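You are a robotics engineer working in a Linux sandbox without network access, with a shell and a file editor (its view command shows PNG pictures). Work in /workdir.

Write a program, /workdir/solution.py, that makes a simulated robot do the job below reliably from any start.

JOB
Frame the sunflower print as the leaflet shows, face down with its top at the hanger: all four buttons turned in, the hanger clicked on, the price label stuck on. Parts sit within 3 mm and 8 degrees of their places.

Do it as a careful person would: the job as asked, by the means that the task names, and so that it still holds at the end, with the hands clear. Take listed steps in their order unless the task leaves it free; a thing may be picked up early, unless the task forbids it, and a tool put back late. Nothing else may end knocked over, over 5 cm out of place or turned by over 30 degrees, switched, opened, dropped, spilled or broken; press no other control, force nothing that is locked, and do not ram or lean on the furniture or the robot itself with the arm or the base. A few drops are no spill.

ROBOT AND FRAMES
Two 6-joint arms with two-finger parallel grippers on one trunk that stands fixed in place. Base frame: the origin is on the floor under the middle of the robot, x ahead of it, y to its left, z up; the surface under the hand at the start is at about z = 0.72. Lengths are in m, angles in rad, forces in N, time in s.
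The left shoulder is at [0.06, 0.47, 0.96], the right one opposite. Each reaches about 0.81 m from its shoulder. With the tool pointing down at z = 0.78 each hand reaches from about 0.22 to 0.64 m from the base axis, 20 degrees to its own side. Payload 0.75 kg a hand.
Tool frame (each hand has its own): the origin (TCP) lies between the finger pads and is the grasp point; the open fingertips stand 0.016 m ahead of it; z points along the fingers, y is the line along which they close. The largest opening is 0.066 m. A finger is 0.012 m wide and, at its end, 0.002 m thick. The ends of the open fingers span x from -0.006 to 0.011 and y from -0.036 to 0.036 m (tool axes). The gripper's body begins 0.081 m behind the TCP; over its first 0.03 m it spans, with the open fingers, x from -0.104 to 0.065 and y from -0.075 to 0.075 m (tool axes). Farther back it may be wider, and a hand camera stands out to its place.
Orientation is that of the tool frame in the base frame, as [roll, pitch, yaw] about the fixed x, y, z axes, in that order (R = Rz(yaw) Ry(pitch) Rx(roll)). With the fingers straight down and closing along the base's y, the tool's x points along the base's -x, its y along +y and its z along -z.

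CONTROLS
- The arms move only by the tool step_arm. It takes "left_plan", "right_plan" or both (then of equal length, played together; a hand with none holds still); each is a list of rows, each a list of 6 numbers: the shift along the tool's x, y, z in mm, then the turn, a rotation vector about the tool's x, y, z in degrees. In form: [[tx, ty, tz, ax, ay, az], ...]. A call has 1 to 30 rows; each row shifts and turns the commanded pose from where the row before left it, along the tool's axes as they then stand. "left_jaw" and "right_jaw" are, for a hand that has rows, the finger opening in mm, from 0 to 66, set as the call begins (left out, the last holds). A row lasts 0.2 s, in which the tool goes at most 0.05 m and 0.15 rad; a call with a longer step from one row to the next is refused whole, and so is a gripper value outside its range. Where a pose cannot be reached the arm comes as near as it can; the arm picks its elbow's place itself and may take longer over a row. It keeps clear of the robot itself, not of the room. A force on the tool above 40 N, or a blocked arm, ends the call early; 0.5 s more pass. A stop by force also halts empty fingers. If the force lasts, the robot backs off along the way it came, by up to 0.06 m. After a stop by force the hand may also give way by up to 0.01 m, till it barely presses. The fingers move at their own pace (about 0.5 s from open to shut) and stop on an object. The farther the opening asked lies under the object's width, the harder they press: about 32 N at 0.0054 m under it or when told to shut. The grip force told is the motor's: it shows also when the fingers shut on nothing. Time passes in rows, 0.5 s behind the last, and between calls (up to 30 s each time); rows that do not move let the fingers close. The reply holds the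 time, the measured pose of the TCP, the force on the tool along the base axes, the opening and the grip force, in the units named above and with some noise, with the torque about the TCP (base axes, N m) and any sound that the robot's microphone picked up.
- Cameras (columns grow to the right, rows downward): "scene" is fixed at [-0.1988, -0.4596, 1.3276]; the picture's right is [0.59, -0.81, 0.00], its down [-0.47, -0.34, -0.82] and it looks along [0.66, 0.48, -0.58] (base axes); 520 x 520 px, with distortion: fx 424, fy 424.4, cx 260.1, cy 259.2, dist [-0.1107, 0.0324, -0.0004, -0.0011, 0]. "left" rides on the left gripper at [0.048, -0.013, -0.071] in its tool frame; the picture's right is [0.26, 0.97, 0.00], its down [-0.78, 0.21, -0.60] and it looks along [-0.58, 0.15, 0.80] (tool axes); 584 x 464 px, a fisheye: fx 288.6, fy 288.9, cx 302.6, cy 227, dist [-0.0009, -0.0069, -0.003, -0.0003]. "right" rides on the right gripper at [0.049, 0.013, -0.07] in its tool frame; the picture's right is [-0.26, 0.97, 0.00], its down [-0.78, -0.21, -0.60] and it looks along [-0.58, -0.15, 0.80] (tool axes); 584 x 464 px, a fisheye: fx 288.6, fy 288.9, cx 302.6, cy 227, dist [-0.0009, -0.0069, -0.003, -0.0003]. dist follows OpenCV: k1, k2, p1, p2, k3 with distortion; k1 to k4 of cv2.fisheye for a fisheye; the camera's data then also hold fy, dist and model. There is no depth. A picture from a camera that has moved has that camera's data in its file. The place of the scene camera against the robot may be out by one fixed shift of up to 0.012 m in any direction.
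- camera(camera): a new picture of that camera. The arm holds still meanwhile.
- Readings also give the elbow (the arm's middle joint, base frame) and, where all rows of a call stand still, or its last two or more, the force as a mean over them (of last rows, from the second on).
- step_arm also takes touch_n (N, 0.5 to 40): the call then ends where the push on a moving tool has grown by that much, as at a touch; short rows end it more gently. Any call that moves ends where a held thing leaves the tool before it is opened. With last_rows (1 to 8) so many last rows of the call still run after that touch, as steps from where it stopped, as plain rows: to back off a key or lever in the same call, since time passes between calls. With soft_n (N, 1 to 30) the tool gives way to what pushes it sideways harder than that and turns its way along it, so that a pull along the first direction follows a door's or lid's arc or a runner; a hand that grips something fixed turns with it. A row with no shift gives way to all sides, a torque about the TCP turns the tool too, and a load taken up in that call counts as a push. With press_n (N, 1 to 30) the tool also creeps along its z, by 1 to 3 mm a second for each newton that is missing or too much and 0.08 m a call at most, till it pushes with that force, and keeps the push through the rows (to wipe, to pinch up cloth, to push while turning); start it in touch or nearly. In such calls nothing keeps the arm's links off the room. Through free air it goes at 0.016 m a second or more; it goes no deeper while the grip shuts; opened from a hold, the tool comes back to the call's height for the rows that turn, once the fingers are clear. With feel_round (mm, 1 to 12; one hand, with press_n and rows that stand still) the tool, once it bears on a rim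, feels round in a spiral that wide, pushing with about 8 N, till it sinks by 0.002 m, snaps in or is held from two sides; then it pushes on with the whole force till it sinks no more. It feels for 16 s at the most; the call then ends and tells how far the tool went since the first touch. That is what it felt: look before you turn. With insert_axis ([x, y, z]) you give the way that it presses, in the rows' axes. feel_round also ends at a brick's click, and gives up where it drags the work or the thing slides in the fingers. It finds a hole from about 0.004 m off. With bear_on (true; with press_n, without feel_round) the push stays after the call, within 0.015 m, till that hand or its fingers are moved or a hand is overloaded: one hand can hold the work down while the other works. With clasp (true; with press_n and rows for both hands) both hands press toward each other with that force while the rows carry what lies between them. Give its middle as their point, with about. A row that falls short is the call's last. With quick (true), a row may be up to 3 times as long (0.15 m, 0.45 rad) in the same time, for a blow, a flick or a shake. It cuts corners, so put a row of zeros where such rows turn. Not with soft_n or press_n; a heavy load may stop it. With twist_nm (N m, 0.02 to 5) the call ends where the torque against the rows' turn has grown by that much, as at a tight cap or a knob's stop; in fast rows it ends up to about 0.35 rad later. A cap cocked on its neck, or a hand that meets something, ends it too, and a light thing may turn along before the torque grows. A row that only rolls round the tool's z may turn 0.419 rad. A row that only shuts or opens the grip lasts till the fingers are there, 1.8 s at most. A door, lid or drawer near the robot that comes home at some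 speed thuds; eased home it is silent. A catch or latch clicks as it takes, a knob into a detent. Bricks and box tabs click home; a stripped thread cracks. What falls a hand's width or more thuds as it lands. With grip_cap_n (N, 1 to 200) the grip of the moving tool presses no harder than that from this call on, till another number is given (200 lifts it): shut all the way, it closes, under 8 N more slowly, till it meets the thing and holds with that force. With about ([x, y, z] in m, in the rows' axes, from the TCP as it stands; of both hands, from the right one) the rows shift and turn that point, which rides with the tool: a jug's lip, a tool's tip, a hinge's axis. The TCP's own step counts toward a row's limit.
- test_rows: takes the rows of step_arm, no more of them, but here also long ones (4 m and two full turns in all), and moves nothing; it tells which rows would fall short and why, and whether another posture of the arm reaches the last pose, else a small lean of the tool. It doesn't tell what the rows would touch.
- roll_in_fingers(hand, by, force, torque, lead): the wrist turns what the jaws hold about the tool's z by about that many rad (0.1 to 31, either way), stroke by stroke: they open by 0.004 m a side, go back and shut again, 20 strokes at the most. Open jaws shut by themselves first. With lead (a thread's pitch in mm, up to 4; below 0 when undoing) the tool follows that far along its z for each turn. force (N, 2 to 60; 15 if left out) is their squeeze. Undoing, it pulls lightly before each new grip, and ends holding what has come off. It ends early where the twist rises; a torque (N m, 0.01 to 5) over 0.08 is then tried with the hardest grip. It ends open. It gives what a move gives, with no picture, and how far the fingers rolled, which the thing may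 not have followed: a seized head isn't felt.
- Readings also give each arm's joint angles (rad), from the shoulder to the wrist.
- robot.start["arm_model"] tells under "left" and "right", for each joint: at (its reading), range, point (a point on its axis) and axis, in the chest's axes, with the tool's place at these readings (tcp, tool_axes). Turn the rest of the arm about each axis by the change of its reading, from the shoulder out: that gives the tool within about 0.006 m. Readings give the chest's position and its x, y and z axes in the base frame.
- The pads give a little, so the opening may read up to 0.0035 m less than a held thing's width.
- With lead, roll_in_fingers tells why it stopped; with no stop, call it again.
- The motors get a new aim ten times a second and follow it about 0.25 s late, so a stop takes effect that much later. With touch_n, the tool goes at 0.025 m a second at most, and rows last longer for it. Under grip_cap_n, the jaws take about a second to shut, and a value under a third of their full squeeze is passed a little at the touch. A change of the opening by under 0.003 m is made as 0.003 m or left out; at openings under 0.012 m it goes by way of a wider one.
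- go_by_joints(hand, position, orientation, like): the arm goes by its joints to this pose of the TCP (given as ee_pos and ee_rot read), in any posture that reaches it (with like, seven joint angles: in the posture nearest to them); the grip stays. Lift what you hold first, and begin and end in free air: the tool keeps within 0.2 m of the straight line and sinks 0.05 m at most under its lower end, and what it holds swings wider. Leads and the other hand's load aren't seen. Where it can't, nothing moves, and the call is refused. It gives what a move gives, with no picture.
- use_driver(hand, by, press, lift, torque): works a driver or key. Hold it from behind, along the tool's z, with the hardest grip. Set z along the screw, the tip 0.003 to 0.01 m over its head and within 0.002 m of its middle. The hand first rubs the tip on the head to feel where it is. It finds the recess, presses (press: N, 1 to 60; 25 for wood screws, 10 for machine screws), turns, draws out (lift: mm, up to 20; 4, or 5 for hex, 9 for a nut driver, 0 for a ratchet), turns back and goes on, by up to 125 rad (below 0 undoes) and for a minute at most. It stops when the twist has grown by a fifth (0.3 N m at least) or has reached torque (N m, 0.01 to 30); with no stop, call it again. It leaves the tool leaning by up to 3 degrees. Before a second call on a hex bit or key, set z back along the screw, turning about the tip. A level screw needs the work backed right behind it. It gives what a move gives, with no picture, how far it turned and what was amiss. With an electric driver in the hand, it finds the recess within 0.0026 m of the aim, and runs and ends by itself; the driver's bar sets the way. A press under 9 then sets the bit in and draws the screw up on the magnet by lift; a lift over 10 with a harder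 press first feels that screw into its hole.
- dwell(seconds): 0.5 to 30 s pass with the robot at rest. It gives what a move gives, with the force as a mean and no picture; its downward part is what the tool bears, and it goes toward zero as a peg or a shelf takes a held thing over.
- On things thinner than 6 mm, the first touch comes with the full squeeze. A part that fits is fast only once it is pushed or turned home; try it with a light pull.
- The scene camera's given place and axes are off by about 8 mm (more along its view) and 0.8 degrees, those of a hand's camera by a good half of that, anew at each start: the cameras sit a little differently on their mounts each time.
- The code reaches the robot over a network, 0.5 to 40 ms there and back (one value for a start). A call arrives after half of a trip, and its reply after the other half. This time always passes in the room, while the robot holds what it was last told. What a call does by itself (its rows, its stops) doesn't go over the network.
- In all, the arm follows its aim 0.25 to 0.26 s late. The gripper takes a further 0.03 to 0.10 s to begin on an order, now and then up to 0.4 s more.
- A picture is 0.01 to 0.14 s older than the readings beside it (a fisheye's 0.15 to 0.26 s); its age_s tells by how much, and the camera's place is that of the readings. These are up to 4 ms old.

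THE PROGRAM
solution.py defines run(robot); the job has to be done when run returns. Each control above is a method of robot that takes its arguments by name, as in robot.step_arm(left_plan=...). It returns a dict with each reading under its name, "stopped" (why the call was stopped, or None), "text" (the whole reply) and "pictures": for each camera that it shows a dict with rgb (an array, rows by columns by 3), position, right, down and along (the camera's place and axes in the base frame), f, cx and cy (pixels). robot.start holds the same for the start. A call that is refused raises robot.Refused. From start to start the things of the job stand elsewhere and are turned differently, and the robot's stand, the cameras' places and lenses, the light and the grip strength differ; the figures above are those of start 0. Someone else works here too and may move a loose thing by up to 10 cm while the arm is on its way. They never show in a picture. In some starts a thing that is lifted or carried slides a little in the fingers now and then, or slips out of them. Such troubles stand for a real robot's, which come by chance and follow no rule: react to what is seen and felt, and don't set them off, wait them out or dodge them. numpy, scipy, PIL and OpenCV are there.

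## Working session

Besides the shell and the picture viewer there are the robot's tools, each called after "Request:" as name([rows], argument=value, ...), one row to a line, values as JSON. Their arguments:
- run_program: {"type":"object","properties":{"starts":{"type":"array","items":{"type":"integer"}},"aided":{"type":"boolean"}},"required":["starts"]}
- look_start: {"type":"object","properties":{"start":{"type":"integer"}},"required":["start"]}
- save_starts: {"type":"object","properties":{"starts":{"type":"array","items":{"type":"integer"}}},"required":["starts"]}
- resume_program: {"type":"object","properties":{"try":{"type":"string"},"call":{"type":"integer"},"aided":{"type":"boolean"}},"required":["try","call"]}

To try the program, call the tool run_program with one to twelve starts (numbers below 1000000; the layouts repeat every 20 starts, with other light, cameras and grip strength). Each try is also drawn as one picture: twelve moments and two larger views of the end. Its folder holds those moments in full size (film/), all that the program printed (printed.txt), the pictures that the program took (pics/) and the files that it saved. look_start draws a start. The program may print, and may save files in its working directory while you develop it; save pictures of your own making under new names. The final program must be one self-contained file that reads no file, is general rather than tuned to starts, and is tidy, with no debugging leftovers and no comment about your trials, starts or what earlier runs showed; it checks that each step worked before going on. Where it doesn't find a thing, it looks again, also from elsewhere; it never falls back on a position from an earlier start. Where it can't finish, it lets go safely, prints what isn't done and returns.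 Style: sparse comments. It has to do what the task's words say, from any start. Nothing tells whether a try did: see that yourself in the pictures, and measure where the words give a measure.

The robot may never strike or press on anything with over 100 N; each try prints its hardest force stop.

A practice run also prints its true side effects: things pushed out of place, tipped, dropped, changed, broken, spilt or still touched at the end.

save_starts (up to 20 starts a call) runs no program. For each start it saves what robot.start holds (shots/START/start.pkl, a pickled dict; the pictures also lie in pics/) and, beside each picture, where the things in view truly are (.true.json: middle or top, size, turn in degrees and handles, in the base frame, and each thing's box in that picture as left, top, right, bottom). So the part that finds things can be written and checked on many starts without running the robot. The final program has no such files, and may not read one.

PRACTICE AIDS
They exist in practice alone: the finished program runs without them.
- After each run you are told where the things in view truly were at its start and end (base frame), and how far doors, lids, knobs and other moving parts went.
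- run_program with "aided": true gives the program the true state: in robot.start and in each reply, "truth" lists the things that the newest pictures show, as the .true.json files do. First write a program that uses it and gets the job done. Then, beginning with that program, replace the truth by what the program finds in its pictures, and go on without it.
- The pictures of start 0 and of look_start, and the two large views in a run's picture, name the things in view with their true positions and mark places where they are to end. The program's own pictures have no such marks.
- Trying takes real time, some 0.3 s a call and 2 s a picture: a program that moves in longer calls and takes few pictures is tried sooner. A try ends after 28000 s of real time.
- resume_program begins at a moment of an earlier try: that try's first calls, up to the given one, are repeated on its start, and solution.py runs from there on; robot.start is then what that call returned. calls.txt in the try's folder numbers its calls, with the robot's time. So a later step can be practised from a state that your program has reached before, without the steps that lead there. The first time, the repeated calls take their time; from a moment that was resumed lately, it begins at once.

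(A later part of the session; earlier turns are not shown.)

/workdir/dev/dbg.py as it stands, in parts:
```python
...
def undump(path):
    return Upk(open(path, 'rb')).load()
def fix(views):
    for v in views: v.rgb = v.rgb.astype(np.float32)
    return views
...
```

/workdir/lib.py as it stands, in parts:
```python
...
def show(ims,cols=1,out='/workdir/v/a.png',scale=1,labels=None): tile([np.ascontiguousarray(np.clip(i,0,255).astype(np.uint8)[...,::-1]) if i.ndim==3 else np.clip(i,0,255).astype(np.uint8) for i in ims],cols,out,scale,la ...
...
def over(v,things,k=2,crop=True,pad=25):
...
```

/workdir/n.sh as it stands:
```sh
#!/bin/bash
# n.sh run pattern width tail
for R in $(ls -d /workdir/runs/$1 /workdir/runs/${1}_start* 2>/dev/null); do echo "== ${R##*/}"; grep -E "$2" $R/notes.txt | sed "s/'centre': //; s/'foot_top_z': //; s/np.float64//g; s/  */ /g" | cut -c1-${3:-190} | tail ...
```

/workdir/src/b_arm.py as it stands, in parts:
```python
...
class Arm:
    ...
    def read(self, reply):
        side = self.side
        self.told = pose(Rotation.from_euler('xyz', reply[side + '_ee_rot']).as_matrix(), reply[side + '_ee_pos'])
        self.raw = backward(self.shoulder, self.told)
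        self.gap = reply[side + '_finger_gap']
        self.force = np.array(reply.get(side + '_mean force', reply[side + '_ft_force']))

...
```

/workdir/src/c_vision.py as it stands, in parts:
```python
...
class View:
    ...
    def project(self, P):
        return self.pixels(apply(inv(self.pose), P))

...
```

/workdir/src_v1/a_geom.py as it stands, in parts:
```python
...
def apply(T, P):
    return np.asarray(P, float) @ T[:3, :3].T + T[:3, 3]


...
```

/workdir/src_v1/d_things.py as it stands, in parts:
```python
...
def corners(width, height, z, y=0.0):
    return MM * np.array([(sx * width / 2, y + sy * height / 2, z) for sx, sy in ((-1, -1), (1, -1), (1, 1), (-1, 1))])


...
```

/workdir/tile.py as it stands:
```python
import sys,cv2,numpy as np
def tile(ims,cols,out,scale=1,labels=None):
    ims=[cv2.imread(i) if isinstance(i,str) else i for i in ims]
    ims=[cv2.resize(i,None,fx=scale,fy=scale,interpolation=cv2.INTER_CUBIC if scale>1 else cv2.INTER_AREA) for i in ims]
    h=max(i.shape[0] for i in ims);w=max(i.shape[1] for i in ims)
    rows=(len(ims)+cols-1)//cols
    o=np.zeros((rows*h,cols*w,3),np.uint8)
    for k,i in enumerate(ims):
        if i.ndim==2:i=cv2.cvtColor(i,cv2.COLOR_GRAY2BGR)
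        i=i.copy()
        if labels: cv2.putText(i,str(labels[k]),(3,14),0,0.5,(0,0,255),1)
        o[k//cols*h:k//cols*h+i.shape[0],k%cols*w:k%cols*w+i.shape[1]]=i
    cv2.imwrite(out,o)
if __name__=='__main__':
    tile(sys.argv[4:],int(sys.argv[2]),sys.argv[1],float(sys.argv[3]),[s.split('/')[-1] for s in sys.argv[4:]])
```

Request:
run_program(starts=[100,101,102,103,104,105,106,107,108,109], aided=true)

```text
start 100: the program ran to its end; ended at 985 s after 512 calls; force stops 0; side effects: none; picture: runs/054_start100/film.png
truly, at the start (base frame, m): picture frame middle [0.453, -0.057, 0.728], turned -94.0 degrees; glass pane middle [0.439, 0.305, 0.802], turned -77.0 degrees; window mat middle [0.488, -0.243, 0.802], turned -73.0 degrees; sunflower print middle [0.637, 0.324, 0.802], turned -94.0 degrees; backing board middle [0.592, -0.299, 0.802], turned -93.0 degrees; price label middle [0.278, -0.319, 0.795], turned -69.0 degrees; picture hanger middle [0.364, 0.143, 0.725], turned 173.0 degrees; left turn button middle [0.459, 0.003, 0.741], turned to 0.0 degrees (shut 0.0, open 90.0); label feeder middle [0.32, -0.303, 0.757], turned -69.0 degrees; top turn button middle [0.364, -0.104, 0.741], turned to 0.0 degrees (shut 0.0, open 90.0); hanger block middle [0.34, 0.29, 0.729], turned -90.0 degrees; right turn button middle [0.447, -0.118, 0.741], turned to 0.0 degrees (shut 0.0, open 90.0); sheet holder middle [0.44, 0.305, 0.731], turned -77.0 degrees; bottom turn button middle [0.539, -0.043, 0.741], turned to 0.0 degrees (shut 0.0, open 90.0); sheet holder middle [0.486, -0.244, 0.731], turned -73.0 degrees; sheet holder middle [0.592, -0.299, 0.731], turned -93.0 degrees
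truly, at the end (base frame, m): picture frame middle [0.48, 0.001, 0.728], turned -87.0 degrees; backing board middle [0.479, 0.001, 0.733], turned -87.0 degrees; price label middle [0.478, 0.002, 0.735], turned -87.0 degrees; picture hanger middle [0.388, -0.004, 0.738], turned 94.0 degrees; label feeder middle [0.32, -0.303, 0.757], turned -69.0 degrees; hanger block middle [0.34, 0.29, 0.729], turned -90.0 degrees; sheet holder middle [0.439, 0.305, 0.731], turned -77.0 degrees; sheet holder middle [0.485, -0.244, 0.731], turned -74.0 degrees; sheet holder middle [0.591, -0.299, 0.731], turned -94.0 degrees; sheet holder middle [0.639, 0.325, 0.731], turned -93.0 degrees; top turn button middle [0.406, -0.046, 0.741], turned to 90.0 degrees (shut 0.0, open 90.0); right turn button middle [0.472, -0.051, 0.741], turned to 80.7 degrees (shut 0.0, open 90.0)
truly, parts that move: left turn button turns from 0 (shut) to 90 (open) degrees: 0 at the start, 0 to 89.7 on the way, 89.7 at the end; top turn button turns from 0 (shut) to 90 (open) degrees: 0 at the start, 0 to 90 on the way, 90 at the end; right turn button turns from 0 (shut) to 90 (open) degrees: 0 at the start, 0 to 80.7 on the way, 80.7 at the end; bottom turn button turns from 0 (shut) to 90 (open) degrees: 0 at the start, 0 to 90 on the way, 90 at the end

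start 101: the program ran to its end; ended at 998 s after 544 calls; force stops 0; side effects: none; picture: runs/054_start101/film.png
truly, at the start (base frame, m): picture frame middle [0.363, -0.024, 0.728], turned -47.0 degrees; glass pane middle [0.394, 0.353, 0.802], turned -73.0 degrees; window mat middle [0.442, -0.27, 0.802], turned -90.0 degrees; sunflower print middle [0.517, 0.417, 0.802], turned -87.0 degrees; backing board middle [0.527, -0.32, 0.802], turned -94.0 degrees; price label middle [0.26, -0.308, 0.795], turned -59.0 degrees; picture hanger middle [0.308, 0.223, 0.725], turned 50.0 degrees; left turn button middle [0.323, 0.022, 0.741], turned to 0.0 degrees (shut 0.0, open 90.0); sheet holder middle [0.44, -0.27, 0.731], turned -90.0 degrees; bottom turn button middle [0.412, 0.049, 0.741], turned to 0.0 degrees (shut 0.0, open 90.0); label feeder middle [0.299, -0.285, 0.757], turned -59.0 degrees; sheet holder middle [0.527, -0.32, 0.731], turned -94.0 degrees; right turn button middle [0.403, -0.07, 0.741], turned to 0.0 degrees (shut 0.0, open 90.0); top turn button middle [0.336, -0.12, 0.741], turned to 0.0 degrees (shut 0.0, open 90.0); hanger block middle [0.29, 0.34, 0.729], turned -90.0 degrees; sheet holder middle [0.395, 0.353, 0.731], turned -73.0 degrees
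truly, at the end (base frame, m): picture frame middle [0.481, 0.013, 0.728], turned -85.0 degrees; sunflower print middle [0.48, 0.012, 0.731], turned -85.0 degrees; backing board middle [0.481, 0.013, 0.733], turned -85.0 degrees; price label middle [0.483, 0.012, 0.735], turned -86.0 degrees; picture hanger middle [0.389, 0.005, 0.738], turned 94.0 degrees; label feeder middle [0.299, -0.285, 0.757], turned -59.0 degrees; hanger block middle [0.29, 0.34, 0.729], turned -90.0 degrees; sheet holder middle [0.396, 0.353, 0.731], turned -73.0 degrees; sheet holder middle [0.44, -0.27, 0.731], turned -90.0 degrees; sheet holder middle [0.518, 0.417, 0.731], turned -87.0 degrees; sheet holder middle [0.527, -0.32, 0.731], turned -94.0 degrees; top turn button middle [0.409, -0.035, 0.741], turned to 90.0 degrees (shut 0.0, open 90.0); left turn button middle [0.488, 0.064, 0.741], turned to 86.3 degrees (shut 0.0, open 90.0)
truly, parts that move: left turn button turns from 0 (shut) to 90 (open) degrees: 0 at the start, 0 to 86.3 on the way, 86.3 at the end; bottom turn button turns from 0 (shut) to 90 (open) degrees: 0 at the start, 0 to 89 on the way, 89 at the end; right turn button turns from 0 (shut) to 90 (open) degrees: 0 at the start, 0 to 81.5 on the way, 81.5 at the end; top turn button turns from 0 (shut) to 90 (open) degrees: 0 at the start, 0 to 90 on the way, 90 at the end

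start 102: the program ran to its end; ended at 933 s after 503 calls; force stops 0; side effects: none; picture: runs/054_start102/film.png
truly, at the start (base frame, m): picture frame middle [0.43, -0.023, 0.728], turned -78.0 degrees; glass pane middle [0.439, 0.343, 0.802], turned -82.0 degrees; window mat middle [0.5, -0.309, 0.802], turned -88.0 degrees; sunflower print middle [0.567, 0.312, 0.802], turned -60.0 degrees; backing board middle [0.592, -0.295, 0.802], turned -85.0 degrees; price label middle [0.321, -0.341, 0.795], turned -110.0 degrees; picture hanger middle [0.301, 0.182, 0.725], turned 14.0 degrees; left turn button middle [0.42, 0.037, 0.741], turned to 0.0 degrees (shut 0.0, open 90.0); bottom turn button middle [0.51, 0.014, 0.741], turned to 0.0 degrees (shut 0.0, open 90.0); right turn button middle [0.441, -0.083, 0.741], turned to 0.0 degrees (shut 0.0, open 90.0); top turn button middle [0.357, -0.091, 0.741], turned to 0.0 degrees (shut 0.0, open 90.0); hanger block middle [0.34, 0.29, 0.729], turned -90.0 degrees; label feeder middle [0.364, -0.357, 0.757], turned -110.0 degrees; sheet holder middle [0.44, 0.344, 0.731], turned -82.0 degrees; sheet holder middle [0.498, -0.309, 0.731], turned -88.0 degrees; sheet holder middle [0.568, 0.313, 0.731], turned -60.0 degrees
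truly, at the end (base frame, m): picture frame middle [0.472, 0.017, 0.728], turned -87.0 degrees; glass pane middle [0.472, 0.017, 0.726], turned -87.0 degrees; backing board middle [0.471, 0.016, 0.733], turned -87.0 degrees; price label middle [0.471, 0.016, 0.735], turned -88.0 degrees; picture hanger middle [0.381, 0.012, 0.738], turned 92.0 degrees; top turn button middle [0.398, -0.029, 0.741], turned to 89.8 degrees (shut 0.0, open 90.0); right turn button middle [0.464, -0.035, 0.741], turned to 82.6 degrees (shut 0.0, open 90.0); left turn button middle [0.481, 0.068, 0.741], turned to 88.5 degrees (shut 0.0, open 90.0); bottom turn button middle [0.547, 0.03, 0.741], turned to 89.8 degrees (shut 0.0, open 90.0); hanger block middle [0.34, 0.29, 0.729], turned -90.0 degrees; sheet holder middle [0.438, 0.345, 0.731], turned -79.0 degrees; sheet holder middle [0.568, 0.313, 0.731], turned -60.0 degrees; sheet holder middle [0.498, -0.309, 0.731], turned -88.0 degrees; framing leaflet middle [0.775, -0.083, 0.853], turned -99.0 degrees; sheet holder middle [0.594, -0.295, 0.731], turned -84.0 degrees; label feeder middle [0.364, -0.357, 0.757], turned -110.0 degrees
truly, parts that move: left turn button turns from 0 (shut) to 90 (open) degrees: 0 at the start, 0 to 88.5 on the way, 88.5 at the end; bottom turn button turns from 0 (shut) to 90 (open) degrees: 0 at the start, 0 to 89.8 on the way, 89.8 at the end; right turn button turns from 0 (shut) to 90 (open) degrees: 0 at the start, 0 to 82.6 on the way, 82.6 at the end; top turn button turns from 0 (shut) to 90 (open) degrees: 0 at the start, 0 to 89.8 on the way, 89.8 at the end

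start 103: the program ran to its end; ended at 1010 s after 579 calls; force stops 0; side effects: none; picture: runs/054_start103/film.png
truly, at the start (base frame, m): picture frame middle [0.437, 0.022, 0.728], turned -121.0 degrees; glass pane middle [0.461, 0.318, 0.802], turned -76.0 degrees; window mat middle [0.485, -0.332, 0.802], turned -99.0 degrees; sunflower print middle [0.61, 0.33, 0.802], turned -85.0 degrees; backing board middle [0.601, -0.265, 0.802], turned -89.0 degrees; price label middle [0.315, -0.295, 0.795], turned -93.0 degrees; picture hanger middle [0.308, 0.197, 0.725], turned -143.0 degrees; top turn button middle [0.337, 0.022, 0.741], turned to 0.0 degrees (shut 0.0, open 90.0); right turn button middle [0.404, -0.028, 0.741], turned to 0.0 degrees (shut 0.0, open 90.0); left turn button middle [0.47, 0.073, 0.741], turned to 0.0 degrees (shut 0.0, open 90.0); label feeder middle [0.361, -0.297, 0.757], turned -93.0 degrees; bottom turn button middle [0.521, -0.005, 0.741], turned to 0.0 degrees (shut 0.0, open 90.0); hanger block middle [0.34, 0.29, 0.729], turned -90.0 degrees; sheet holder middle [0.483, -0.331, 0.731], turned -99.0 degrees; sheet holder middle [0.462, 0.318, 0.731], turned -76.0 degrees; sheet holder middle [0.601, -0.265, 0.731], turned -89.0 degrees
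truly, at the end (base frame, m): picture frame middle [0.474, 0.018, 0.728], turned -83.0 degrees; sunflower print middle [0.474, 0.018, 0.731], turned -83.0 degrees; backing board middle [0.474, 0.018, 0.733], turned -83.0 degrees; price label middle [0.475, 0.018, 0.735], turned -84.0 degrees; picture hanger middle [0.383, 0.007, 0.738], turned 96.0 degrees; top turn button middle [0.404, -0.033, 0.741], turned to 90.0 degrees (shut 0.0, open 90.0); right turn button middle [0.469, -0.034, 0.741], turned to 87.2 degrees (shut 0.0, open 90.0); left turn button middle [0.48, 0.07, 0.741], turned to 90.0 degrees (shut 0.0, open 90.0); bottom turn button middle [0.548, 0.037, 0.741], turned to 90.0 degrees (shut 0.0, open 90.0); hanger block middle [0.34, 0.29, 0.729], turned -90.0 degrees; sheet holder middle [0.462, 0.318, 0.731], turned -75.0 degrees; label feeder middle [0.361, -0.297, 0.757], turned -93.0 degrees; sheet holder middle [0.601, -0.266, 0.731], turned -89.0 degrees; framing leaflet middle [0.763, -0.096, 0.853], turned -93.0 degrees; sheet holder middle [0.484, -0.332, 0.731], turned -100.0 degrees; sheet holder middle [0.611, 0.33, 0.731], turned -85.0 degrees
truly, parts that move: top turn button turns from 0 (shut) to 90 (open) degrees: 0 at the start, 0 to 90 on the way, 90 at the end; right turn button turns from 0 (shut) to 90 (open) degrees: 0 at the start, 0 to 87.2 on the way, 87.2 at the end; left turn button turns from 0 (shut) to 90 (open) degrees: 0 at the start, 0 to 90 on the way, 90 at the end; bottom turn button turns from 0 (shut) to 90 (open) degrees: 0 at the start, 0 to 90 on the way, 90 at the end

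start 104: the program ran to its end; ended at 890 s after 465 calls; force stops 0; side effects: none; picture: runs/054_start104/film.png
truly, at the start (base frame, m): picture frame middle [0.395, 0.07, 0.728], turned -77.0 degrees; glass pane middle [0.434, 0.318, 0.802], turned -71.0 degrees; window mat middle [0.536, -0.281, 0.802], turned -61.0 degrees; sunflower print middle [0.587, 0.333, 0.802], turned -126.0 degrees; backing board middle [0.657, -0.332, 0.802], turned -83.0 degrees; price label middle [0.318, -0.276, 0.795], turned -122.0 degrees; picture hanger middle [0.306, 0.211, 0.725], turned -42.0 degrees; left turn button middle [0.383, 0.13, 0.741], turned to 0.0 degrees (shut 0.0, open 90.0); top turn button middle [0.322, 0.001, 0.741], turned to 0.0 degrees (shut 0.0, open 90.0); right turn button middle [0.406, 0.011, 0.741], turned to 0.0 degrees (shut 0.0, open 90.0); bottom turn button middle [0.474, 0.109, 0.741], turned to 0.0 degrees (shut 0.0, open 90.0); label feeder middle [0.357, -0.3, 0.757], turned -122.0 degrees; hanger block middle [0.34, 0.29, 0.729], turned -90.0 degrees; sheet holder middle [0.435, 0.319, 0.731], turned -71.0 degrees; sheet holder middle [0.534, -0.282, 0.731], turned -61.0 degrees; sheet holder middle [0.589, 0.332, 0.731], turned -126.0 degrees
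truly, at the end (base frame, m): picture frame middle [0.48, -0.003, 0.728], turned -87.0 degrees; backing board middle [0.48, -0.003, 0.733], turned -87.0 degrees; price label middle [0.479, -0.002, 0.735], turned -87.0 degrees; picture hanger middle [0.306, 0.211, 0.725], turned -42.0 degrees; label feeder middle [0.357, -0.3, 0.757], turned -122.0 degrees; hanger block middle [0.34, 0.29, 0.729], turned -90.0 degrees; sheet holder middle [0.435, 0.319, 0.731], turned -70.0 degrees; sheet holder middle [0.534, -0.282, 0.731], turned -61.0 degrees; sheet holder middle [0.59, 0.331, 0.731], turned -126.0 degrees; top turn button middle [0.406, -0.049, 0.741], turned to 88.6 degrees (shut 0.0, open 90.0); sheet holder middle [0.641, -0.334, 0.731], turned -84.0 degrees; right turn button middle [0.471, -0.054, 0.741], turned to 86.2 degrees (shut 0.0, open 90.0); left turn button middle [0.489, 0.048, 0.741], turned to 85.3 degrees (shut 0.0, open 90.0)
truly, parts that move: left turn button turns from 0 (shut) to 90 (open) degrees: 0 at the start, 0 to 85.3 on the way, 85.3 at the end; top turn button turns from 0 (shut) to 90 (open) degrees: 0 at the start, 0 to 88.6 on the way, 88.6 at the end; right turn button turns from 0 (shut) to 90 (open) degrees: 0 at the start, 0 to 86.2 on the way, 86.2 at the end; bottom turn button turns from 0 (shut) to 90 (open) degrees: 0 at the start, 0 to 90 on the way, 90 at the end

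start 105: the program ran to its end; ended at 892 s after 469 calls; force stops 0; side effects: none; picture: runs/054_start105/film.png
truly, at the start (base frame, m): picture frame middle [0.422, 0.068, 0.728], turned -71.0 degrees; glass pane middle [0.436, 0.322, 0.802], turned -102.0 degrees; window mat middle [0.494, -0.331, 0.802], turned -90.0 degrees; sunflower print middle [0.547, 0.344, 0.802], turned -95.0 degrees; backing board middle [0.597, -0.37, 0.802], turned -108.0 degrees; price label middle [0.318, -0.303, 0.795], turned -124.0 degrees; picture hanger middle [0.264, 0.163, 0.725], turned 61.0 degrees; left turn button middle [0.405, 0.126, 0.741], turned to 0.0 degrees (shut 0.0, open 90.0); right turn button middle [0.439, 0.01, 0.741], turned to 0.0 degrees (shut 0.0, open 90.0); bottom turn button middle [0.497, 0.114, 0.741], turned to 0.0 degrees (shut 0.0, open 90.0); top turn button middle [0.357, -0.008, 0.741], turned to 0.0 degrees (shut 0.0, open 90.0); hanger block middle [0.34, 0.29, 0.729], turned -90.0 degrees; sheet holder middle [0.437, 0.322, 0.731], turned -102.0 degrees; sheet holder middle [0.549, 0.344, 0.731], turned -95.0 degrees; framing leaflet middle [0.767, -0.002, 0.853], turned -85.0 degrees
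truly, at the end (base frame, m): picture frame middle [0.483, 0.041, 0.728], turned -74.0 degrees; backing board middle [0.482, 0.04, 0.733], turned -74.0 degrees; price label middle [0.487, 0.041, 0.735], turned -74.0 degrees; picture hanger middle [0.395, 0.015, 0.738], turned 106.0 degrees; top turn button middle [0.422, -0.021, 0.741], turned to 90.0 degrees (shut 0.0, open 90.0); right turn button middle [0.486, -0.011, 0.741], turned to 90.0 degrees (shut 0.0, open 90.0); left turn button middle [0.48, 0.093, 0.741], turned to 87.5 degrees (shut 0.0, open 90.0); bottom turn button middle [0.553, 0.072, 0.741], turned to 86.9 degrees (shut 0.0, open 90.0); hanger block middle [0.34, 0.29, 0.729], turned -90.0 degrees; sheet holder middle [0.436, 0.322, 0.731], turned -102.0 degrees; framing leaflet middle [0.767, -0.002, 0.853], turned -85.0 degrees; sheet holder middle [0.547, 0.344, 0.731], turned -96.0 degrees; label feeder middle [0.356, -0.329, 0.757], turned -124.0 degrees; sheet holder middle [0.493, -0.331, 0.731], turned -90.0 degrees; sheet holder middle [0.597, -0.37, 0.731], turned -108.0 degrees
truly, parts that move: left turn button turns from 0 (shut) to 90 (open) degrees: 0 at the start, 0 to 87.5 on the way, 87.5 at the end; right turn button turns from 0 (shut) to 90 (open) degrees: 0 at the start, 0 to 90 on the way, 90 at the end; bottom turn button turns from 0 (shut) to 90 (open) degrees: 0 at the start, 0 to 86.9 on the way, 86.9 at the end; top turn button turns from 0 (shut) to 90 (open) degrees: 0 at the start, 0 to 90 on the way, 90 at the end

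start 106: the program ran to its end; ended at 859 s after 431 calls; force stops 0; side effects: none; picture: runs/054_start106/film.png
truly, at the start (base frame, m): picture frame middle [0.445, -0.083, 0.728], turned -29.0 degrees; glass pane middle [0.371, 0.345, 0.802], turned -79.0 degrees; window mat middle [0.439, -0.308, 0.802], turned -93.0 degrees; sunflower print middle [0.579, 0.309, 0.802], turned -83.0 degrees; backing board middle [0.527, -0.297, 0.802], turned -91.0 degrees; price label middle [0.255, -0.284, 0.795], turned -92.0 degrees; picture hanger middle [0.394, 0.122, 0.725], turned -97.0 degrees; sheet holder middle [0.437, -0.308, 0.731], turned -93.0 degrees; label feeder middle [0.3, -0.286, 0.757], turned -92.0 degrees; sheet holder middle [0.527, -0.297, 0.731], turned -91.0 degrees; top turn button middle [0.449, -0.183, 0.741], turned to 0.0 degrees (shut 0.0, open 90.0); left turn button middle [0.393, -0.051, 0.741], turned to 0.0 degrees (shut 0.0, open 90.0); bottom turn button middle [0.469, 0.002, 0.741], turned to 0.0 degrees (shut 0.0, open 90.0); right turn button middle [0.497, -0.114, 0.741], turned to 0.0 degrees (shut 0.0, open 90.0); hanger block middle [0.29, 0.29, 0.729], turned -90.0 degrees; sheet holder middle [0.372, 0.345, 0.731], turned -79.0 degrees
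truly, at the end (base frame, m): picture frame middle [0.477, 0.009, 0.728], turned -90.0 degrees; sunflower print middle [0.477, 0.009, 0.731], turned -89.0 degrees; backing board middle [0.478, 0.008, 0.733], turned -89.0 degrees; price label middle [0.481, 0.005, 0.735], turned -89.0 degrees; picture hanger middle [0.394, 0.122, 0.725], turned -97.0 degrees; label feeder middle [0.3, -0.286, 0.757], turned -92.0 degrees; sheet holder middle [0.373, 0.345, 0.731], turned -79.0 degrees; hanger block middle [0.29, 0.29, 0.729], turned -90.0 degrees; sheet holder middle [0.437, -0.308, 0.731], turned -93.0 degrees; sheet holder middle [0.528, -0.297, 0.731], turned -90.0 degrees; sheet holder middle [0.582, 0.309, 0.731], turned -83.0 degrees; top turn button middle [0.402, -0.034, 0.741], turned to 89.8 degrees (shut 0.0, open 90.0); left turn button middle [0.489, 0.06, 0.741], turned to 89.9 degrees (shut 0.0, open 90.0)
truly, parts that move: top turn button turns from 0 (shut) to 90 (open) degrees: 0 at the start, 0 to 89.8 on the way, 89.8 at the end; left turn button turns from 0 (shut) to 90 (open) degrees: 0 at the start, 0 to 89.9 on the way, 89.9 at the end; bottom turn button turns from 0 (shut) to 90 (open) degrees: 0 at the start, 0 to 89.8 on the way, 89.8 at the end; right turn button turns from 0 (shut) to 90 (open) degrees: 0 at the start, 0 to 80.8 on the way, 80.8 at the end

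start 107: the program ran to its end; ended at 787 s after 375 calls; force stops 0; side effects: none; picture: runs/054_start107/film.png
truly, at the start (base frame, m): picture frame middle [0.476, 0.002, 0.728], turned -82.0 degrees; glass pane middle [0.496, 0.304, 0.802], turned -83.0 degrees; window mat middle [0.516, -0.334, 0.802], turned -114.0 degrees; sunflower print middle [0.634, 0.315, 0.802], turned -107.0 degrees; backing board middle [0.732, -0.311, 0.802], turned -99.0 degrees; price label middle [0.31, -0.364, 0.795], turned -81.0 degrees; picture hanger middle [0.311, 0.279, 0.725], turned -180.0 degrees; left turn button middle [0.47, 0.062, 0.741], turned to 0.0 degrees (shut 0.0, open 90.0); top turn button middle [0.398, -0.061, 0.741], turned to 0.0 degrees (shut 0.0, open 90.0); right turn button middle [0.482, -0.058, 0.741], turned to 0.0 degrees (shut 0.0, open 90.0); hanger block middle [0.39, 0.24, 0.729], turned -90.0 degrees; label feeder middle [0.355, -0.357, 0.757], turned -81.0 degrees; bottom turn button middle [0.558, 0.033, 0.741], turned to 0.0 degrees (shut 0.0, open 90.0); sheet holder middle [0.515, -0.333, 0.731], turned -114.0 degrees; sheet holder middle [0.497, 0.304, 0.731], turned -83.0 degrees
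truly, at the end (base frame, m): picture frame middle [0.414, 0.011, 0.728], turned -97.0 degrees; sunflower print middle [0.414, 0.01, 0.731], turned -97.0 degrees; backing board middle [0.411, 0.011, 0.735], turned -97.0 degrees; price label middle [0.31, -0.364, 0.795], turned -81.0 degrees; picture hanger middle [0.311, 0.279, 0.725], turned -180.0 degrees; top turn button middle [0.322, -0.03, 0.741], turned to 0.0 degrees (shut 0.0, open 90.0); left turn button middle [0.423, 0.07, 0.741], turned to 0.0 degrees (shut 0.0, open 90.0); right turn button middle [0.404, -0.049, 0.741], turned to 0.0 degrees (shut 0.0, open 90.0); bottom turn button middle [0.501, 0.02, 0.741], turned to 0.0 degrees (shut 0.0, open 90.0); hanger block middle [0.39, 0.24, 0.729], turned -90.0 degrees; sheet holder middle [0.497, 0.305, 0.731], turned -83.0 degrees; sheet holder middle [0.635, 0.315, 0.731], turned -107.0 degrees; label feeder middle [0.355, -0.357, 0.757], turned -81.0 degrees; framing leaflet middle [0.816, -0.01, 0.853], turned -88.0 degrees; sheet holder middle [0.515, -0.334, 0.731], turned -115.0 degrees; sheet holder middle [0.649, -0.297, 0.731], turned -100.0 degrees
truly, parts that move: left turn button turns from 0 (shut) to 90 (open) degrees: 0 at the start, 0 to 0 on the way, 0 at the end; top turn button turns from 0 (shut) to 90 (open) degrees: 0 at the start, 0 to 0 on the way, 0 at the end; right turn button turns from 0 (shut) to 90 (open) degrees: 0 at the start, 0 to 0 on the way, 0 at the end; bottom turn button turns from 0 (shut) to 90 (open) degrees: 0 at the start, 0 to 0 on the way, 0 at the end

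start 108: the program ran to its end; ended at 999 s after 535 calls; force stops 1, the hardest at 40 N; side effects: none; picture: runs/054_start108/film.png
truly, at the start (base frame, m): picture frame middle [0.45, 0.025, 0.728], turned -52.0 degrees; glass pane middle [0.452, 0.32, 0.802], turned -80.0 degrees; window mat middle [0.464, -0.268, 0.802], turned -90.0 degrees; sunflower print middle [0.642, 0.241, 0.802], turned -101.0 degrees; backing board middle [0.585, -0.28, 0.802], turned -87.0 degrees; price label middle [0.297, -0.316, 0.795], turned -103.0 degrees; picture hanger middle [0.432, 0.187, 0.725], turned -12.0 degrees; left turn button middle [0.414, 0.074, 0.741], turned to 0.0 degrees (shut 0.0, open 90.0); top turn button middle [0.414, -0.069, 0.741], turned to 0.0 degrees (shut 0.0, open 90.0); bottom turn button middle [0.505, 0.093, 0.741], turned to 0.0 degrees (shut 0.0, open 90.0); right turn button middle [0.485, -0.024, 0.741], turned to 0.0 degrees (shut 0.0, open 90.0); hanger block middle [0.34, 0.29, 0.729], turned -90.0 degrees; sheet holder middle [0.453, 0.32, 0.731], turned -80.0 degrees; sheet holder middle [0.644, 0.24, 0.731], turned -101.0 degrees
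truly, at the end (base frame, m): picture frame middle [0.484, 0.019, 0.728], turned -85.0 degrees; backing board middle [0.484, 0.018, 0.733], turned -85.0 degrees; price label middle [0.49, 0.018, 0.735], turned -84.0 degrees; picture hanger middle [0.377, 0.009, 0.729], turned 95.0 degrees; label feeder middle [0.341, -0.326, 0.757], turned -103.0 degrees; hanger block middle [0.34, 0.29, 0.729], turned -90.0 degrees; sheet holder middle [0.452, 0.321, 0.731], turned -80.0 degrees; sheet holder middle [0.461, -0.268, 0.731], turned -91.0 degrees; sheet holder middle [0.586, -0.28, 0.731], turned -86.0 degrees; top turn button middle [0.412, -0.029, 0.741], turned to 90.0 degrees (shut 0.0, open 90.0); sheet holder middle [0.629, 0.242, 0.731], turned -97.0 degrees; left turn button middle [0.492, 0.07, 0.741], turned to 90.0 degrees (shut 0.0, open 90.0)
truly, parts that move: left turn button turns from 0 (shut) to 90 (open) degrees: 0 at the start, 0 to 90 on the way, 90 at the end; top turn button turns from 0 (shut) to 90 (open) degrees: 0 at the start, 0 to 90 on the way, 90 at the end; bottom turn button turns from 0 (shut) to 90 (open) degrees: 0 at the start, 0 to 90 on the way, 90 at the end; right turn button turns from 0 (shut) to 90 (open) degrees: 0 at the start, 0 to 90 on the way, 90 at the end

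start 109: the program ran to its end; ended at 662 s after 351 calls; force stops 0; side effects: none; picture: runs/054_start109/film.png
truly, at the start (base frame, m): picture frame middle [0.379, -0.011, 0.728], turned -56.0 degrees; glass pane middle [0.441, 0.328, 0.802], turned -109.0 degrees; window mat middle [0.585, -0.29, 0.802], turned -83.0 degrees; sunflower print middle [0.581, 0.413, 0.802], turned -66.0 degrees; backing board middle [0.632, -0.135, 0.802], turned -102.0 degrees; price label middle [0.307, -0.269, 0.795], turned -114.0 degrees; picture hanger middle [0.283, 0.252, 0.725], turned -67.0 degrees; label feeder middle [0.349, -0.288, 0.757], turned -114.0 degrees; left turn button middle [0.347, 0.041, 0.741], turned to 0.0 degrees (shut 0.0, open 90.0); bottom turn button middle [0.439, 0.054, 0.741], turned to 0.0 degrees (shut 0.0, open 90.0); top turn button middle [0.337, -0.102, 0.741], turned to 0.0 degrees (shut 0.0, open 90.0); right turn button middle [0.411, -0.062, 0.741], turned to 0.0 degrees (shut 0.0, open 90.0); sheet holder middle [0.583, -0.29, 0.731], turned -83.0 degrees; hanger block middle [0.34, 0.34, 0.729], turned -90.0 degrees; sheet holder middle [0.443, 0.327, 0.731], turned -109.0 degrees; sheet holder middle [0.632, -0.135, 0.731], turned -102.0 degrees
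truly, at the end (base frame, m): picture frame middle [0.407, 0.007, 0.728], turned -91.0 degrees; sunflower print middle [0.408, 0.006, 0.731], turned -91.0 degrees; backing board middle [0.407, 0.006, 0.733], turned -91.0 degrees; price label middle [0.307, -0.269, 0.795], turned -114.0 degrees; picture hanger middle [0.283, 0.252, 0.725], turned -67.0 degrees; sheet holder middle [0.581, -0.125, 0.731], turned -102.0 degrees; sheet holder middle [0.582, -0.29, 0.731], turned -82.0 degrees; bottom turn button middle [0.493, 0.025, 0.741], turned to 0.0 degrees (shut 0.0, open 90.0); left turn button middle [0.411, 0.067, 0.741], turned to 0.0 degrees (shut 0.0, open 90.0); right turn button middle [0.404, -0.054, 0.741], turned to 0.0 degrees (shut 0.0, open 90.0); framing leaflet middle [0.799, 0.03, 0.853], turned -91.0 degrees; top turn button middle [0.321, -0.044, 0.741], turned to 0.0 degrees (shut 0.0, open 90.0); label feeder middle [0.349, -0.288, 0.757], turned -114.0 degrees; sheet holder middle [0.442, 0.327, 0.731], turned -109.0 degrees; hanger block middle [0.34, 0.34, 0.729], turned -90.0 degrees; sheet holder middle [0.582, 0.413, 0.731], turned -66.0 degrees
truly, parts that move: left turn button turns from 0 (shut) to 90 (open) degrees: 0 at the start, 0 to 0 on the way, 0 at the end; bottom turn button turns from 0 (shut) to 90 (open) degrees: 0 at the start, 0 to 0 on the way, 0 at the end; top turn button turns from 0 (shut) to 90 (open) degrees: 0 at the start, 0 to 0 on the way, 0 at the end; right turn button turns from 0 (shut) to 90 (open) degrees: 0 at the start, 0 to 0 on the way, 0 at the end
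```

```bash
cd /workdir && ./n.sh 054 'CRASH|STOPPED|SHORT|NOT ENT|ALL DONE|coax|SOUND|label miss' 230
```

```text
== 054_start100
[399 810s] SOUND heard: snap
[477 917s] label miss 1.000 [-2.1516 -1.2768] -0.553
[510 978s] label miss 1.000 [-1.424 -1.551] -0.534
[512 985s] ALL DONE
== 054_start101
[123 295s] NOT ENTERED
[140 310s] NOT ENTERED
[154 322s] NOT ENTERED
[230 480s] NOT ENTERED
[441 834s] SOUND heard: snap
[513 935s] label miss 1.000 [2.6162 0.7419] -0.381
[543 992s] label miss 1.000 [1.7209 1.7808] -0.414
[544 998s] ALL DONE
== 054_start102
[133 300s] NOT ENTERED
[148 313s] NOT ENTERED
[160 324s] NOT ENTERED
[426 821s] SOUND heard: snap
[501 925s] label miss 1.000 [ 1.0317 -0.8542] -1.116
[503 933s] CRASH Trouble the spot to press is out of reach [('stick_label', 1796), ('dab', 1170), ('best', 1069)]
== 054_start103
[135 292s] NOT ENTERED
[156 311s] NOT ENTERED
[168 321s] NOT ENTERED
[264 507s] NOT ENTERED
[275 516s] NOT ENTERED
[286 525s] NOT ENTERED
[498 897s] SOUND heard: snap
[578 1004s] label miss 1.000 [0.4181 0.8067] -1.238
[579 1010s] CRASH Trouble the spot to press is out of reach [('stick_label', 1796), ('dab', 1170), ('best', 1069)]
== 054_start104
[129 290s] NOT ENTERED
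[142 301s] NOT ENTERED
[159 317s] NOT ENTERED
[359 721s] CRASH Trouble the hanger is out of reach [('fit_hanger', 1660), ('turn_hanger', 1598), ('best', 1069)]
[427 816s] label miss 1.000 [-1.1088 -1.3427] 0.059
[463 882s] label miss 1.000 [-0.7349 -0.7859] 0.157
[465 890s] ALL DONE
== 054_start105
[397 790s] SOUND heard: snap
[468 886s] label miss 1.000 [1.0497 4.3849] -0.205
[469 892s] CRASH Trouble the spot to press is out of reach [('stick_label', 1796), ('dab', 1170), ('best', 1069)]
== 054_start106
[122 282s] NOT ENTERED
[131 290s] NOT ENTERED
[147 304s] NOT ENTERED
[324 688s] CRASH Trouble the hanger is out of reach [('fit_hanger', 1660), ('turn_hanger', 1598), ('best', 1069)]
[401 794s] label miss 0.944 [3.5099 3.6484] 0.010
[429 851s] label miss 1.000 [3.7619 3.7893] 0.272
[431 859s] CRASH Trouble the label is stuck on 5 mm and 0 degrees off its place [('stick_label', 1801)]
== 054_start107
[211 454s] NOT ENTERED
[257 526s] coax [-1. -0. -0.] 53.730 0.917
[276 567s] coax [-0. -1. -0.] 81.118 2.209
[295 608s] coax [-0. -1. -0.] 78.946 1.335
[314 650s] coax [-0. -1. -0.] 79.205 2.551
[332 690s] coax [-0. -1. -0.] 78.760 0.466
[351 731s] coax [-1. -0. -0.] 51.785 2.477
[369 771s] coax [1. 0. 0.] 51.747 1.235
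[375 787s] CRASH Trouble the backing board did not sink into the frame [('lay_sheet', 1446), ('seat_sheet', 1421)]
== 054_start108
[424 826s] STOPPED stopped in row 4 (left hand): the force on the tool passed its limit at 40 N (the readings are from after the stop); the commanded pose is now the mea
[428 830s] CRASH Trouble the hanger did not click [('fit_hanger', 1668)]
[505 936s] label miss 1.000 [1.639 5.1534] 0.975
[534 992s] label miss 1.000 [1.476 5.3133] 1.069
[535 999s] CRASH Trouble the label is stuck on 6 mm and 1 degrees off its place [('stick_label', 1801)]
== 054_start109
[136 305s] NOT ENTERED
[160 326s] NOT ENTERED
[173 337s] NOT ENTERED
[277 526s] NOT ENTERED
[319 592s] coax [-1. -0. -0.] 53.768 1.526
[338 633s] coax [-0. -1. -0.] 80.389 1.087
[351 662s] CRASH Trouble the right arm cannot follow that line [('lay_sheet', 1448), ('put_back', 1316), ('through', 321)]
```

```bash
cd /workdir && for r in runs/054_*; do echo $r $(grep moved $r/notes.txt | sed 's/.*moved //; s/ \[.*//' | uniq -c | awk '{printf "%s:%s%s ", $1, $2, $3}'); done; cat runs/054_start100/printed.txt | head; ls runs/054_start100
```

```text
runs/054_start100 1:pictureframe 7:glasspane 7:windowmat 7:sunflowerprint 7:backingboard 1:pictureframe 1:glasspane 1:windowmat 1:sunflowerprint 1:backingboard 8:picturehanger 8:pricelabel
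runs/054_start101 1:pictureframe 8:glasspane 9:windowmat 6:sunflowerprint 7:backingboard 1:pictureframe 1:glasspane 1:windowmat 1:sunflowerprint 1:backingboard 8:picturehanger 7:pricelabel
runs/054_start102 1:pictureframe 8:glasspane 8:windowmat 6:sunflowerprint 6:backingboard 1:pictureframe 1:glasspane 1:windowmat 1:sunflowerprint 1:backingboard 7:picturehanger 6:pricelabel
runs/054_start103 1:pictureframe 8:glasspane 7:windowmat 6:sunflowerprint 8:backingboard 1:pictureframe 1:glasspane 1:windowmat 1:sunflowerprint 1:backingboard 7:picturehanger 5:pricelabel
runs/054_start104 1:pictureframe 7:glasspane 9:windowmat 6:sunflowerprint 1:backingboard 1:sheetholder16 7:backingboard 1:pictureframe 1:glasspane 1:windowmat 1:sunflowerprint 1:backingboard 6:pricelabel
runs/054_start105 1:pictureframe 6:glasspane 7:windowmat 6:sunflowerprint 7:backingboard 1:pictureframe 1:glasspane 1:windowmat 1:sunflowerprint 1:backingboard 1:pictureframe 1:glasspane 1:windowmat 1:sunflowerprint 1:backingboard 4:picturehanger 5:pricelabel
runs/054_start106 1:pictureframe 7:glasspane 9:windowmat 6:sunflowerprint 6:backingboard 1:pictureframe 1:glasspane 1:windowmat 1:sunflowerprint 1:backingboard 6:pricelabel
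runs/054_start107 1:pictureframe 7:glasspane 6:windowmat 6:sunflowerprint 9:backingboard
runs/054_start108 1:pictureframe 6:glasspane 7:windowmat 1:sunflowerprint 1:sheetholder13 6:sunflowerprint 1:sheetholder13 6:backingboard 1:pictureframe 1:glasspane 1:windowmat 1:sunflowerprint 1:backingboard 1:pictureframe 1:glasspane 1:windowmat 1:sunflowerprint 1:backingboard 4:picturehanger 8:pricelabel 1:picturehanger
runs/054_start109 1:pictureframe 7:glasspane 7:windowmat 6:sunflowerprint 8:backingboard
buttoned.pkl
calls.txt
entered0.pkl
entered1.pkl
entered2.pkl
entered3.pkl
filled.pkl
film
film.png
hanger_taken.pkl
hung.pkl
kept.pkl
label_taken.pkl
lags.pkl
notes.txt
pics
printed.txt
solution.py
squared.pkl
```

```bash
cd /workdir && for r in runs/054_*; do echo ${r##*start} $(grep -E '\] button' $r/notes.txt | awk '{printf "%s %.0f/%.0f | ", substr($4,1,1), $6, $8}'); done; ./n.sh 054_start101 'watch|NOT ENT|settle|inspect|find' 170 | sed -n 8,32p
```

```text
100 b 1/0 | b 91/90 | t -3/0 | t 87/90 | r 1/0 | r 87/81 | l -1/0 | l 92/90 |
101 b 2/0 | b 91/89 | t 0/0 | t 89/90 | r 0/0 | r 88/82 | l 1/0 | l 88/86 |
102 b 1/0 | b 91/90 | t 0/0 | t 89/90 | r -3/0 | r 90/83 | l 1/0 | l 89/88 |
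103 b -1/0 | b 91/90 | t -1/0 | t 89/90 | r 0/0 | r 83/81 | r 89/87 | l -3/0 | l 89/90 |
104 b 2/0 | b 91/90 | t -0/0 | t 87/89 | r 0/0 | r 88/86 | l 1/0 | l 87/85 |
105 b 2/0 | b 89/87 | t -0/0 | t 89/90 | r 0/0 | r 70/67 | r 94/90 | l -1/0 | l 88/88 |
106 b 1/0 | b 91/90 | t -1/0 | t 88/90 | r 1/0 | r 84/81 | l 1/0 | l 93/90 |
107
108 b 2/0 | b 91/90 | t -0/0 | t 89/90 | r -1/0 | r 81/81 | r 92/90 | l -5/0 | l 88/90 |
109
[88 214s] watch [0.83 0.83] [-0.4 -0.3 0.6 4.7 3.4 -4.4] corners [[-50.9, 75.1, 5.3], [51.1, 75.1, 5.6]] frame [408.1 2.5 720.4] -89.435
[97 235s] inspect [0.99 1. ] [1. 1. 0.79 0.77 0.79 0.64] xy [0. 0.4] z [ 0.6 0.8 0.2 -0.1] frame [406. -0.4 720.1]
[100 248s] find window mat [(0.93), (0.93)] [ 0.4404 -0.27 0.8022] -89.713
[112 286s] watch [0.97 0.89] [ -1.7 1.1 0.4 -1. -11.5 -1.8] corners [[-53.9, 77.2, 45.5], [48.0, 76.8, 43.6]] frame [405.6 -0.5 719.5] -87.887
[114 289s] settle 0.542
[116 289s] watch [0.95 0.84] [ -1. -0.5 -1.1 0.9 -17.2 2.1] corners [[-48.2, 71.6, 20.6], [53.3, 70.6, 30.5]] frame [405.5 -0.4 719.2] -87.842
[118 291s] settle 0.704
[120 291s] watch [0.94 0.85] [-0.5 0.4 -1.7 15.9 -7.1 -0.9] corners [[-47.9, 71.5, 12.3], [53.6, 70.9, 22.6]] frame [405.4 0.3 719.7] -87.866
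[123 295s] watch [0.95 0.9 ] [ -0. 0.3 -1.7 20.1 -10.4 -3.3] corners [[-53.3, 78.8, 15.8], [48.6, 77.5, 13.6]] frame [408. 2. 719.3] -87.255
[123 295s] NOT ENTERED
[125 298s] settle 0.786
[127 298s] watch [0.95 0.97] [ 0.3 -0. 1.3 -27.8 -6.8 6.1] corners [[-46.5, 69.2, 16.3], [54.9, 68.9, 27.7]] frame [408. 2. 719.8] -87.492
[135 306s] settle 0.175
[137 306s] watch [0.93 0.88] [ -0.8 -0.8 -3.4 38.9 -15.5 -6.5] corners [[-48.8, 74.0, 15.9], [52.7, 73.8, 25.3]] frame [407.9 1.9 719.5] -87.404
[140 310s] watch [0.96 0.86] [ 0.7 1.3 0.6 4.3 16.8 10. ] corners [[-52.3, 76.5, 13.6], [49.7, 75.5, 14.3]] frame [410.5 3.9 719.4] -86.818
[140 310s] NOT ENTERED
[143 314s] settle 0.699
[145 314s] watch [0.97 0.77] [ -3.7 -2.7 -3.8 6.3 -28. -25.5] corners [[-60.0, 73.3, 33.7], [41.0, 74.7, 19.5]] frame [410.3 3.7 719.4] -86.730
[149 318s] settle 0.732
[151 318s] watch [0.96 0.97] [ 0.9 1.8 -0.9 27.9 19.2 1.3] corners [[-53.3, 68.7, 22.7], [48.3, 69.4, 13.5]] frame [411. 4.2 720.1] -86.737
[154 322s] watch [0.95 0.9 ] [ -0. 1. 0.6 15.2 2.4 -17.8] corners [[-51.8, 74.8, 12.9], [50.2, 75.9, 11.1]] frame [412.6 3.4 719.7] -86.567
[154 322s] NOT ENTERED
[163 343s] inspect [0.99 0.88] [0.88 0.88 0.88 0.88 0.88 0.88] xy [0.4 0. ] z [1.7 1.6 0.7 0.8] frame [411.2 2.5 719.9]
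[167 357s] find sunflower print [(1.0), (1.0)] [0.514 0.4191 0.8039] -86.258
[180 390s] watch [0.99 1. ] [-0.4 1.1 0.8 0.3 3.5 4.3] corners [[-50.7, 74.7, 43.3], [51.3, 74.4, 44.3]] frame [410.5 4. 720.5] -86.925
```

```bash
cd /workdir && cat > kl.py <<'E'
from lib import *
import sys
# kl.py run call [call..] : show kept views logged at these calls
run = glob.glob('/workdir/runs/%s' % sys.argv[1])[0]
K = undump(run + '/kept.pkl'); lines = [l for l in open(run + '/notes.txt').read().split('\n') if l.startswith('[') and not any(w in l for w in ('] STOPPED', '] SHORT', '] SOUND', ']   moved'))]
a = [x for x in sys.argv[2:] if x[0] != '-']; k = float(a[0]); cols = int(a[1]); want = [int(x) for x in a[2:]]
ims, labs = [], []
for i, (v, things, n) in enumerate(K):
    c = int(lines[max(n - 1, 0)][1:].split()[0])
    if c in want:
        fix([v]); things = [t for t in things if hasattr(t, 'edges')]
        ims.append(over(v, things if '-n' not in sys.argv else [], k, crop='-c' in sys.argv and bool(things) and '-n' not in sys.argv)); labs.append('%d:%d' % (i, c))
print(labs); show(ims, cols, labels=labs)
E
rm -f v/a.png; python kl.py 054_start101 1.7 2 120 123 -c
```

```text
['20:120', '21:120', '22:123', '23:123']
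```

View /workdir/v/a.png

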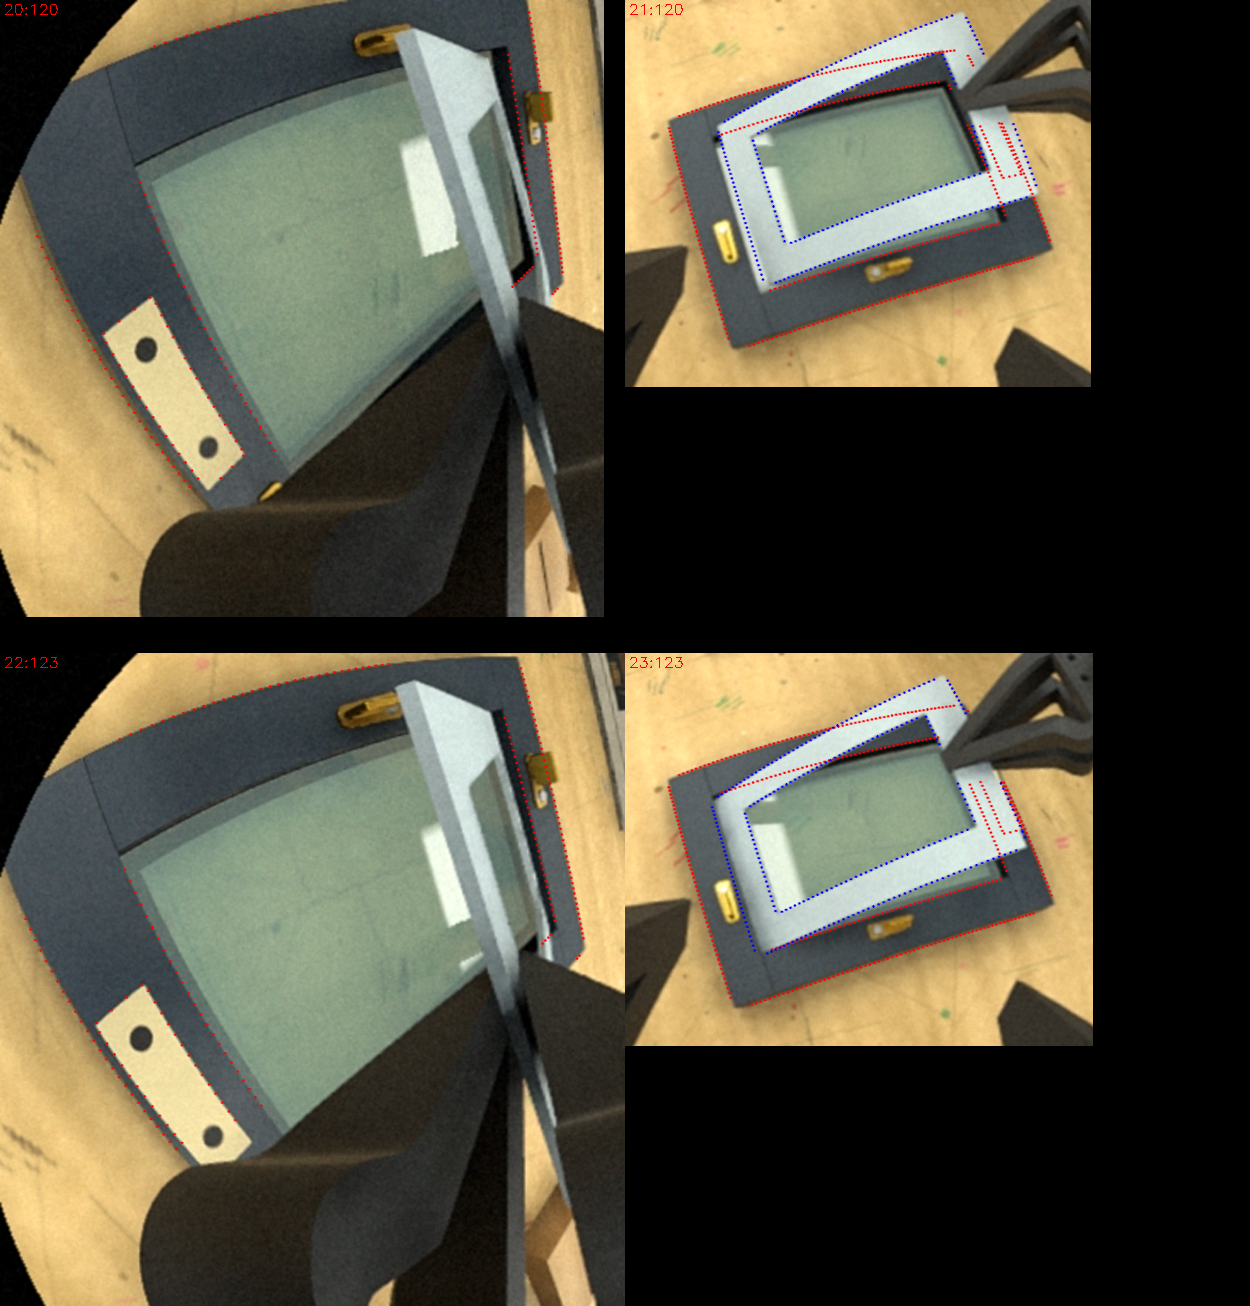

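```bash
cd /workdir && cat > t31.py <<'E'
from lib import *
K = undump('runs/054_start101/kept.pkl')
ims=[]
for i in (17,21,23):
    v, th, n = K[i]; fix([v])
    uv = v.project(apply(th[1].pose, corners(102,152,0)[:2])); c = uv.mean(0).astype(int)
    k=5; a=over(v,th,k,crop=False); s=np.clip(v.rgb@np.float32((-0.3,0,1)),0,255); s=cv2.resize(s,None,fx=k,fy=k,interpolation=cv2.INTER_CUBIC)
    sl=(slice((c[1]-55)*k,(c[1]+55)*k),slice((c[0]-35)*k,(c[0]+45)*k))
    ims+= [a[sl]]
show(ims,3)
E
rm -f v/a.png; python t31.py
```

```text
(no output)
```

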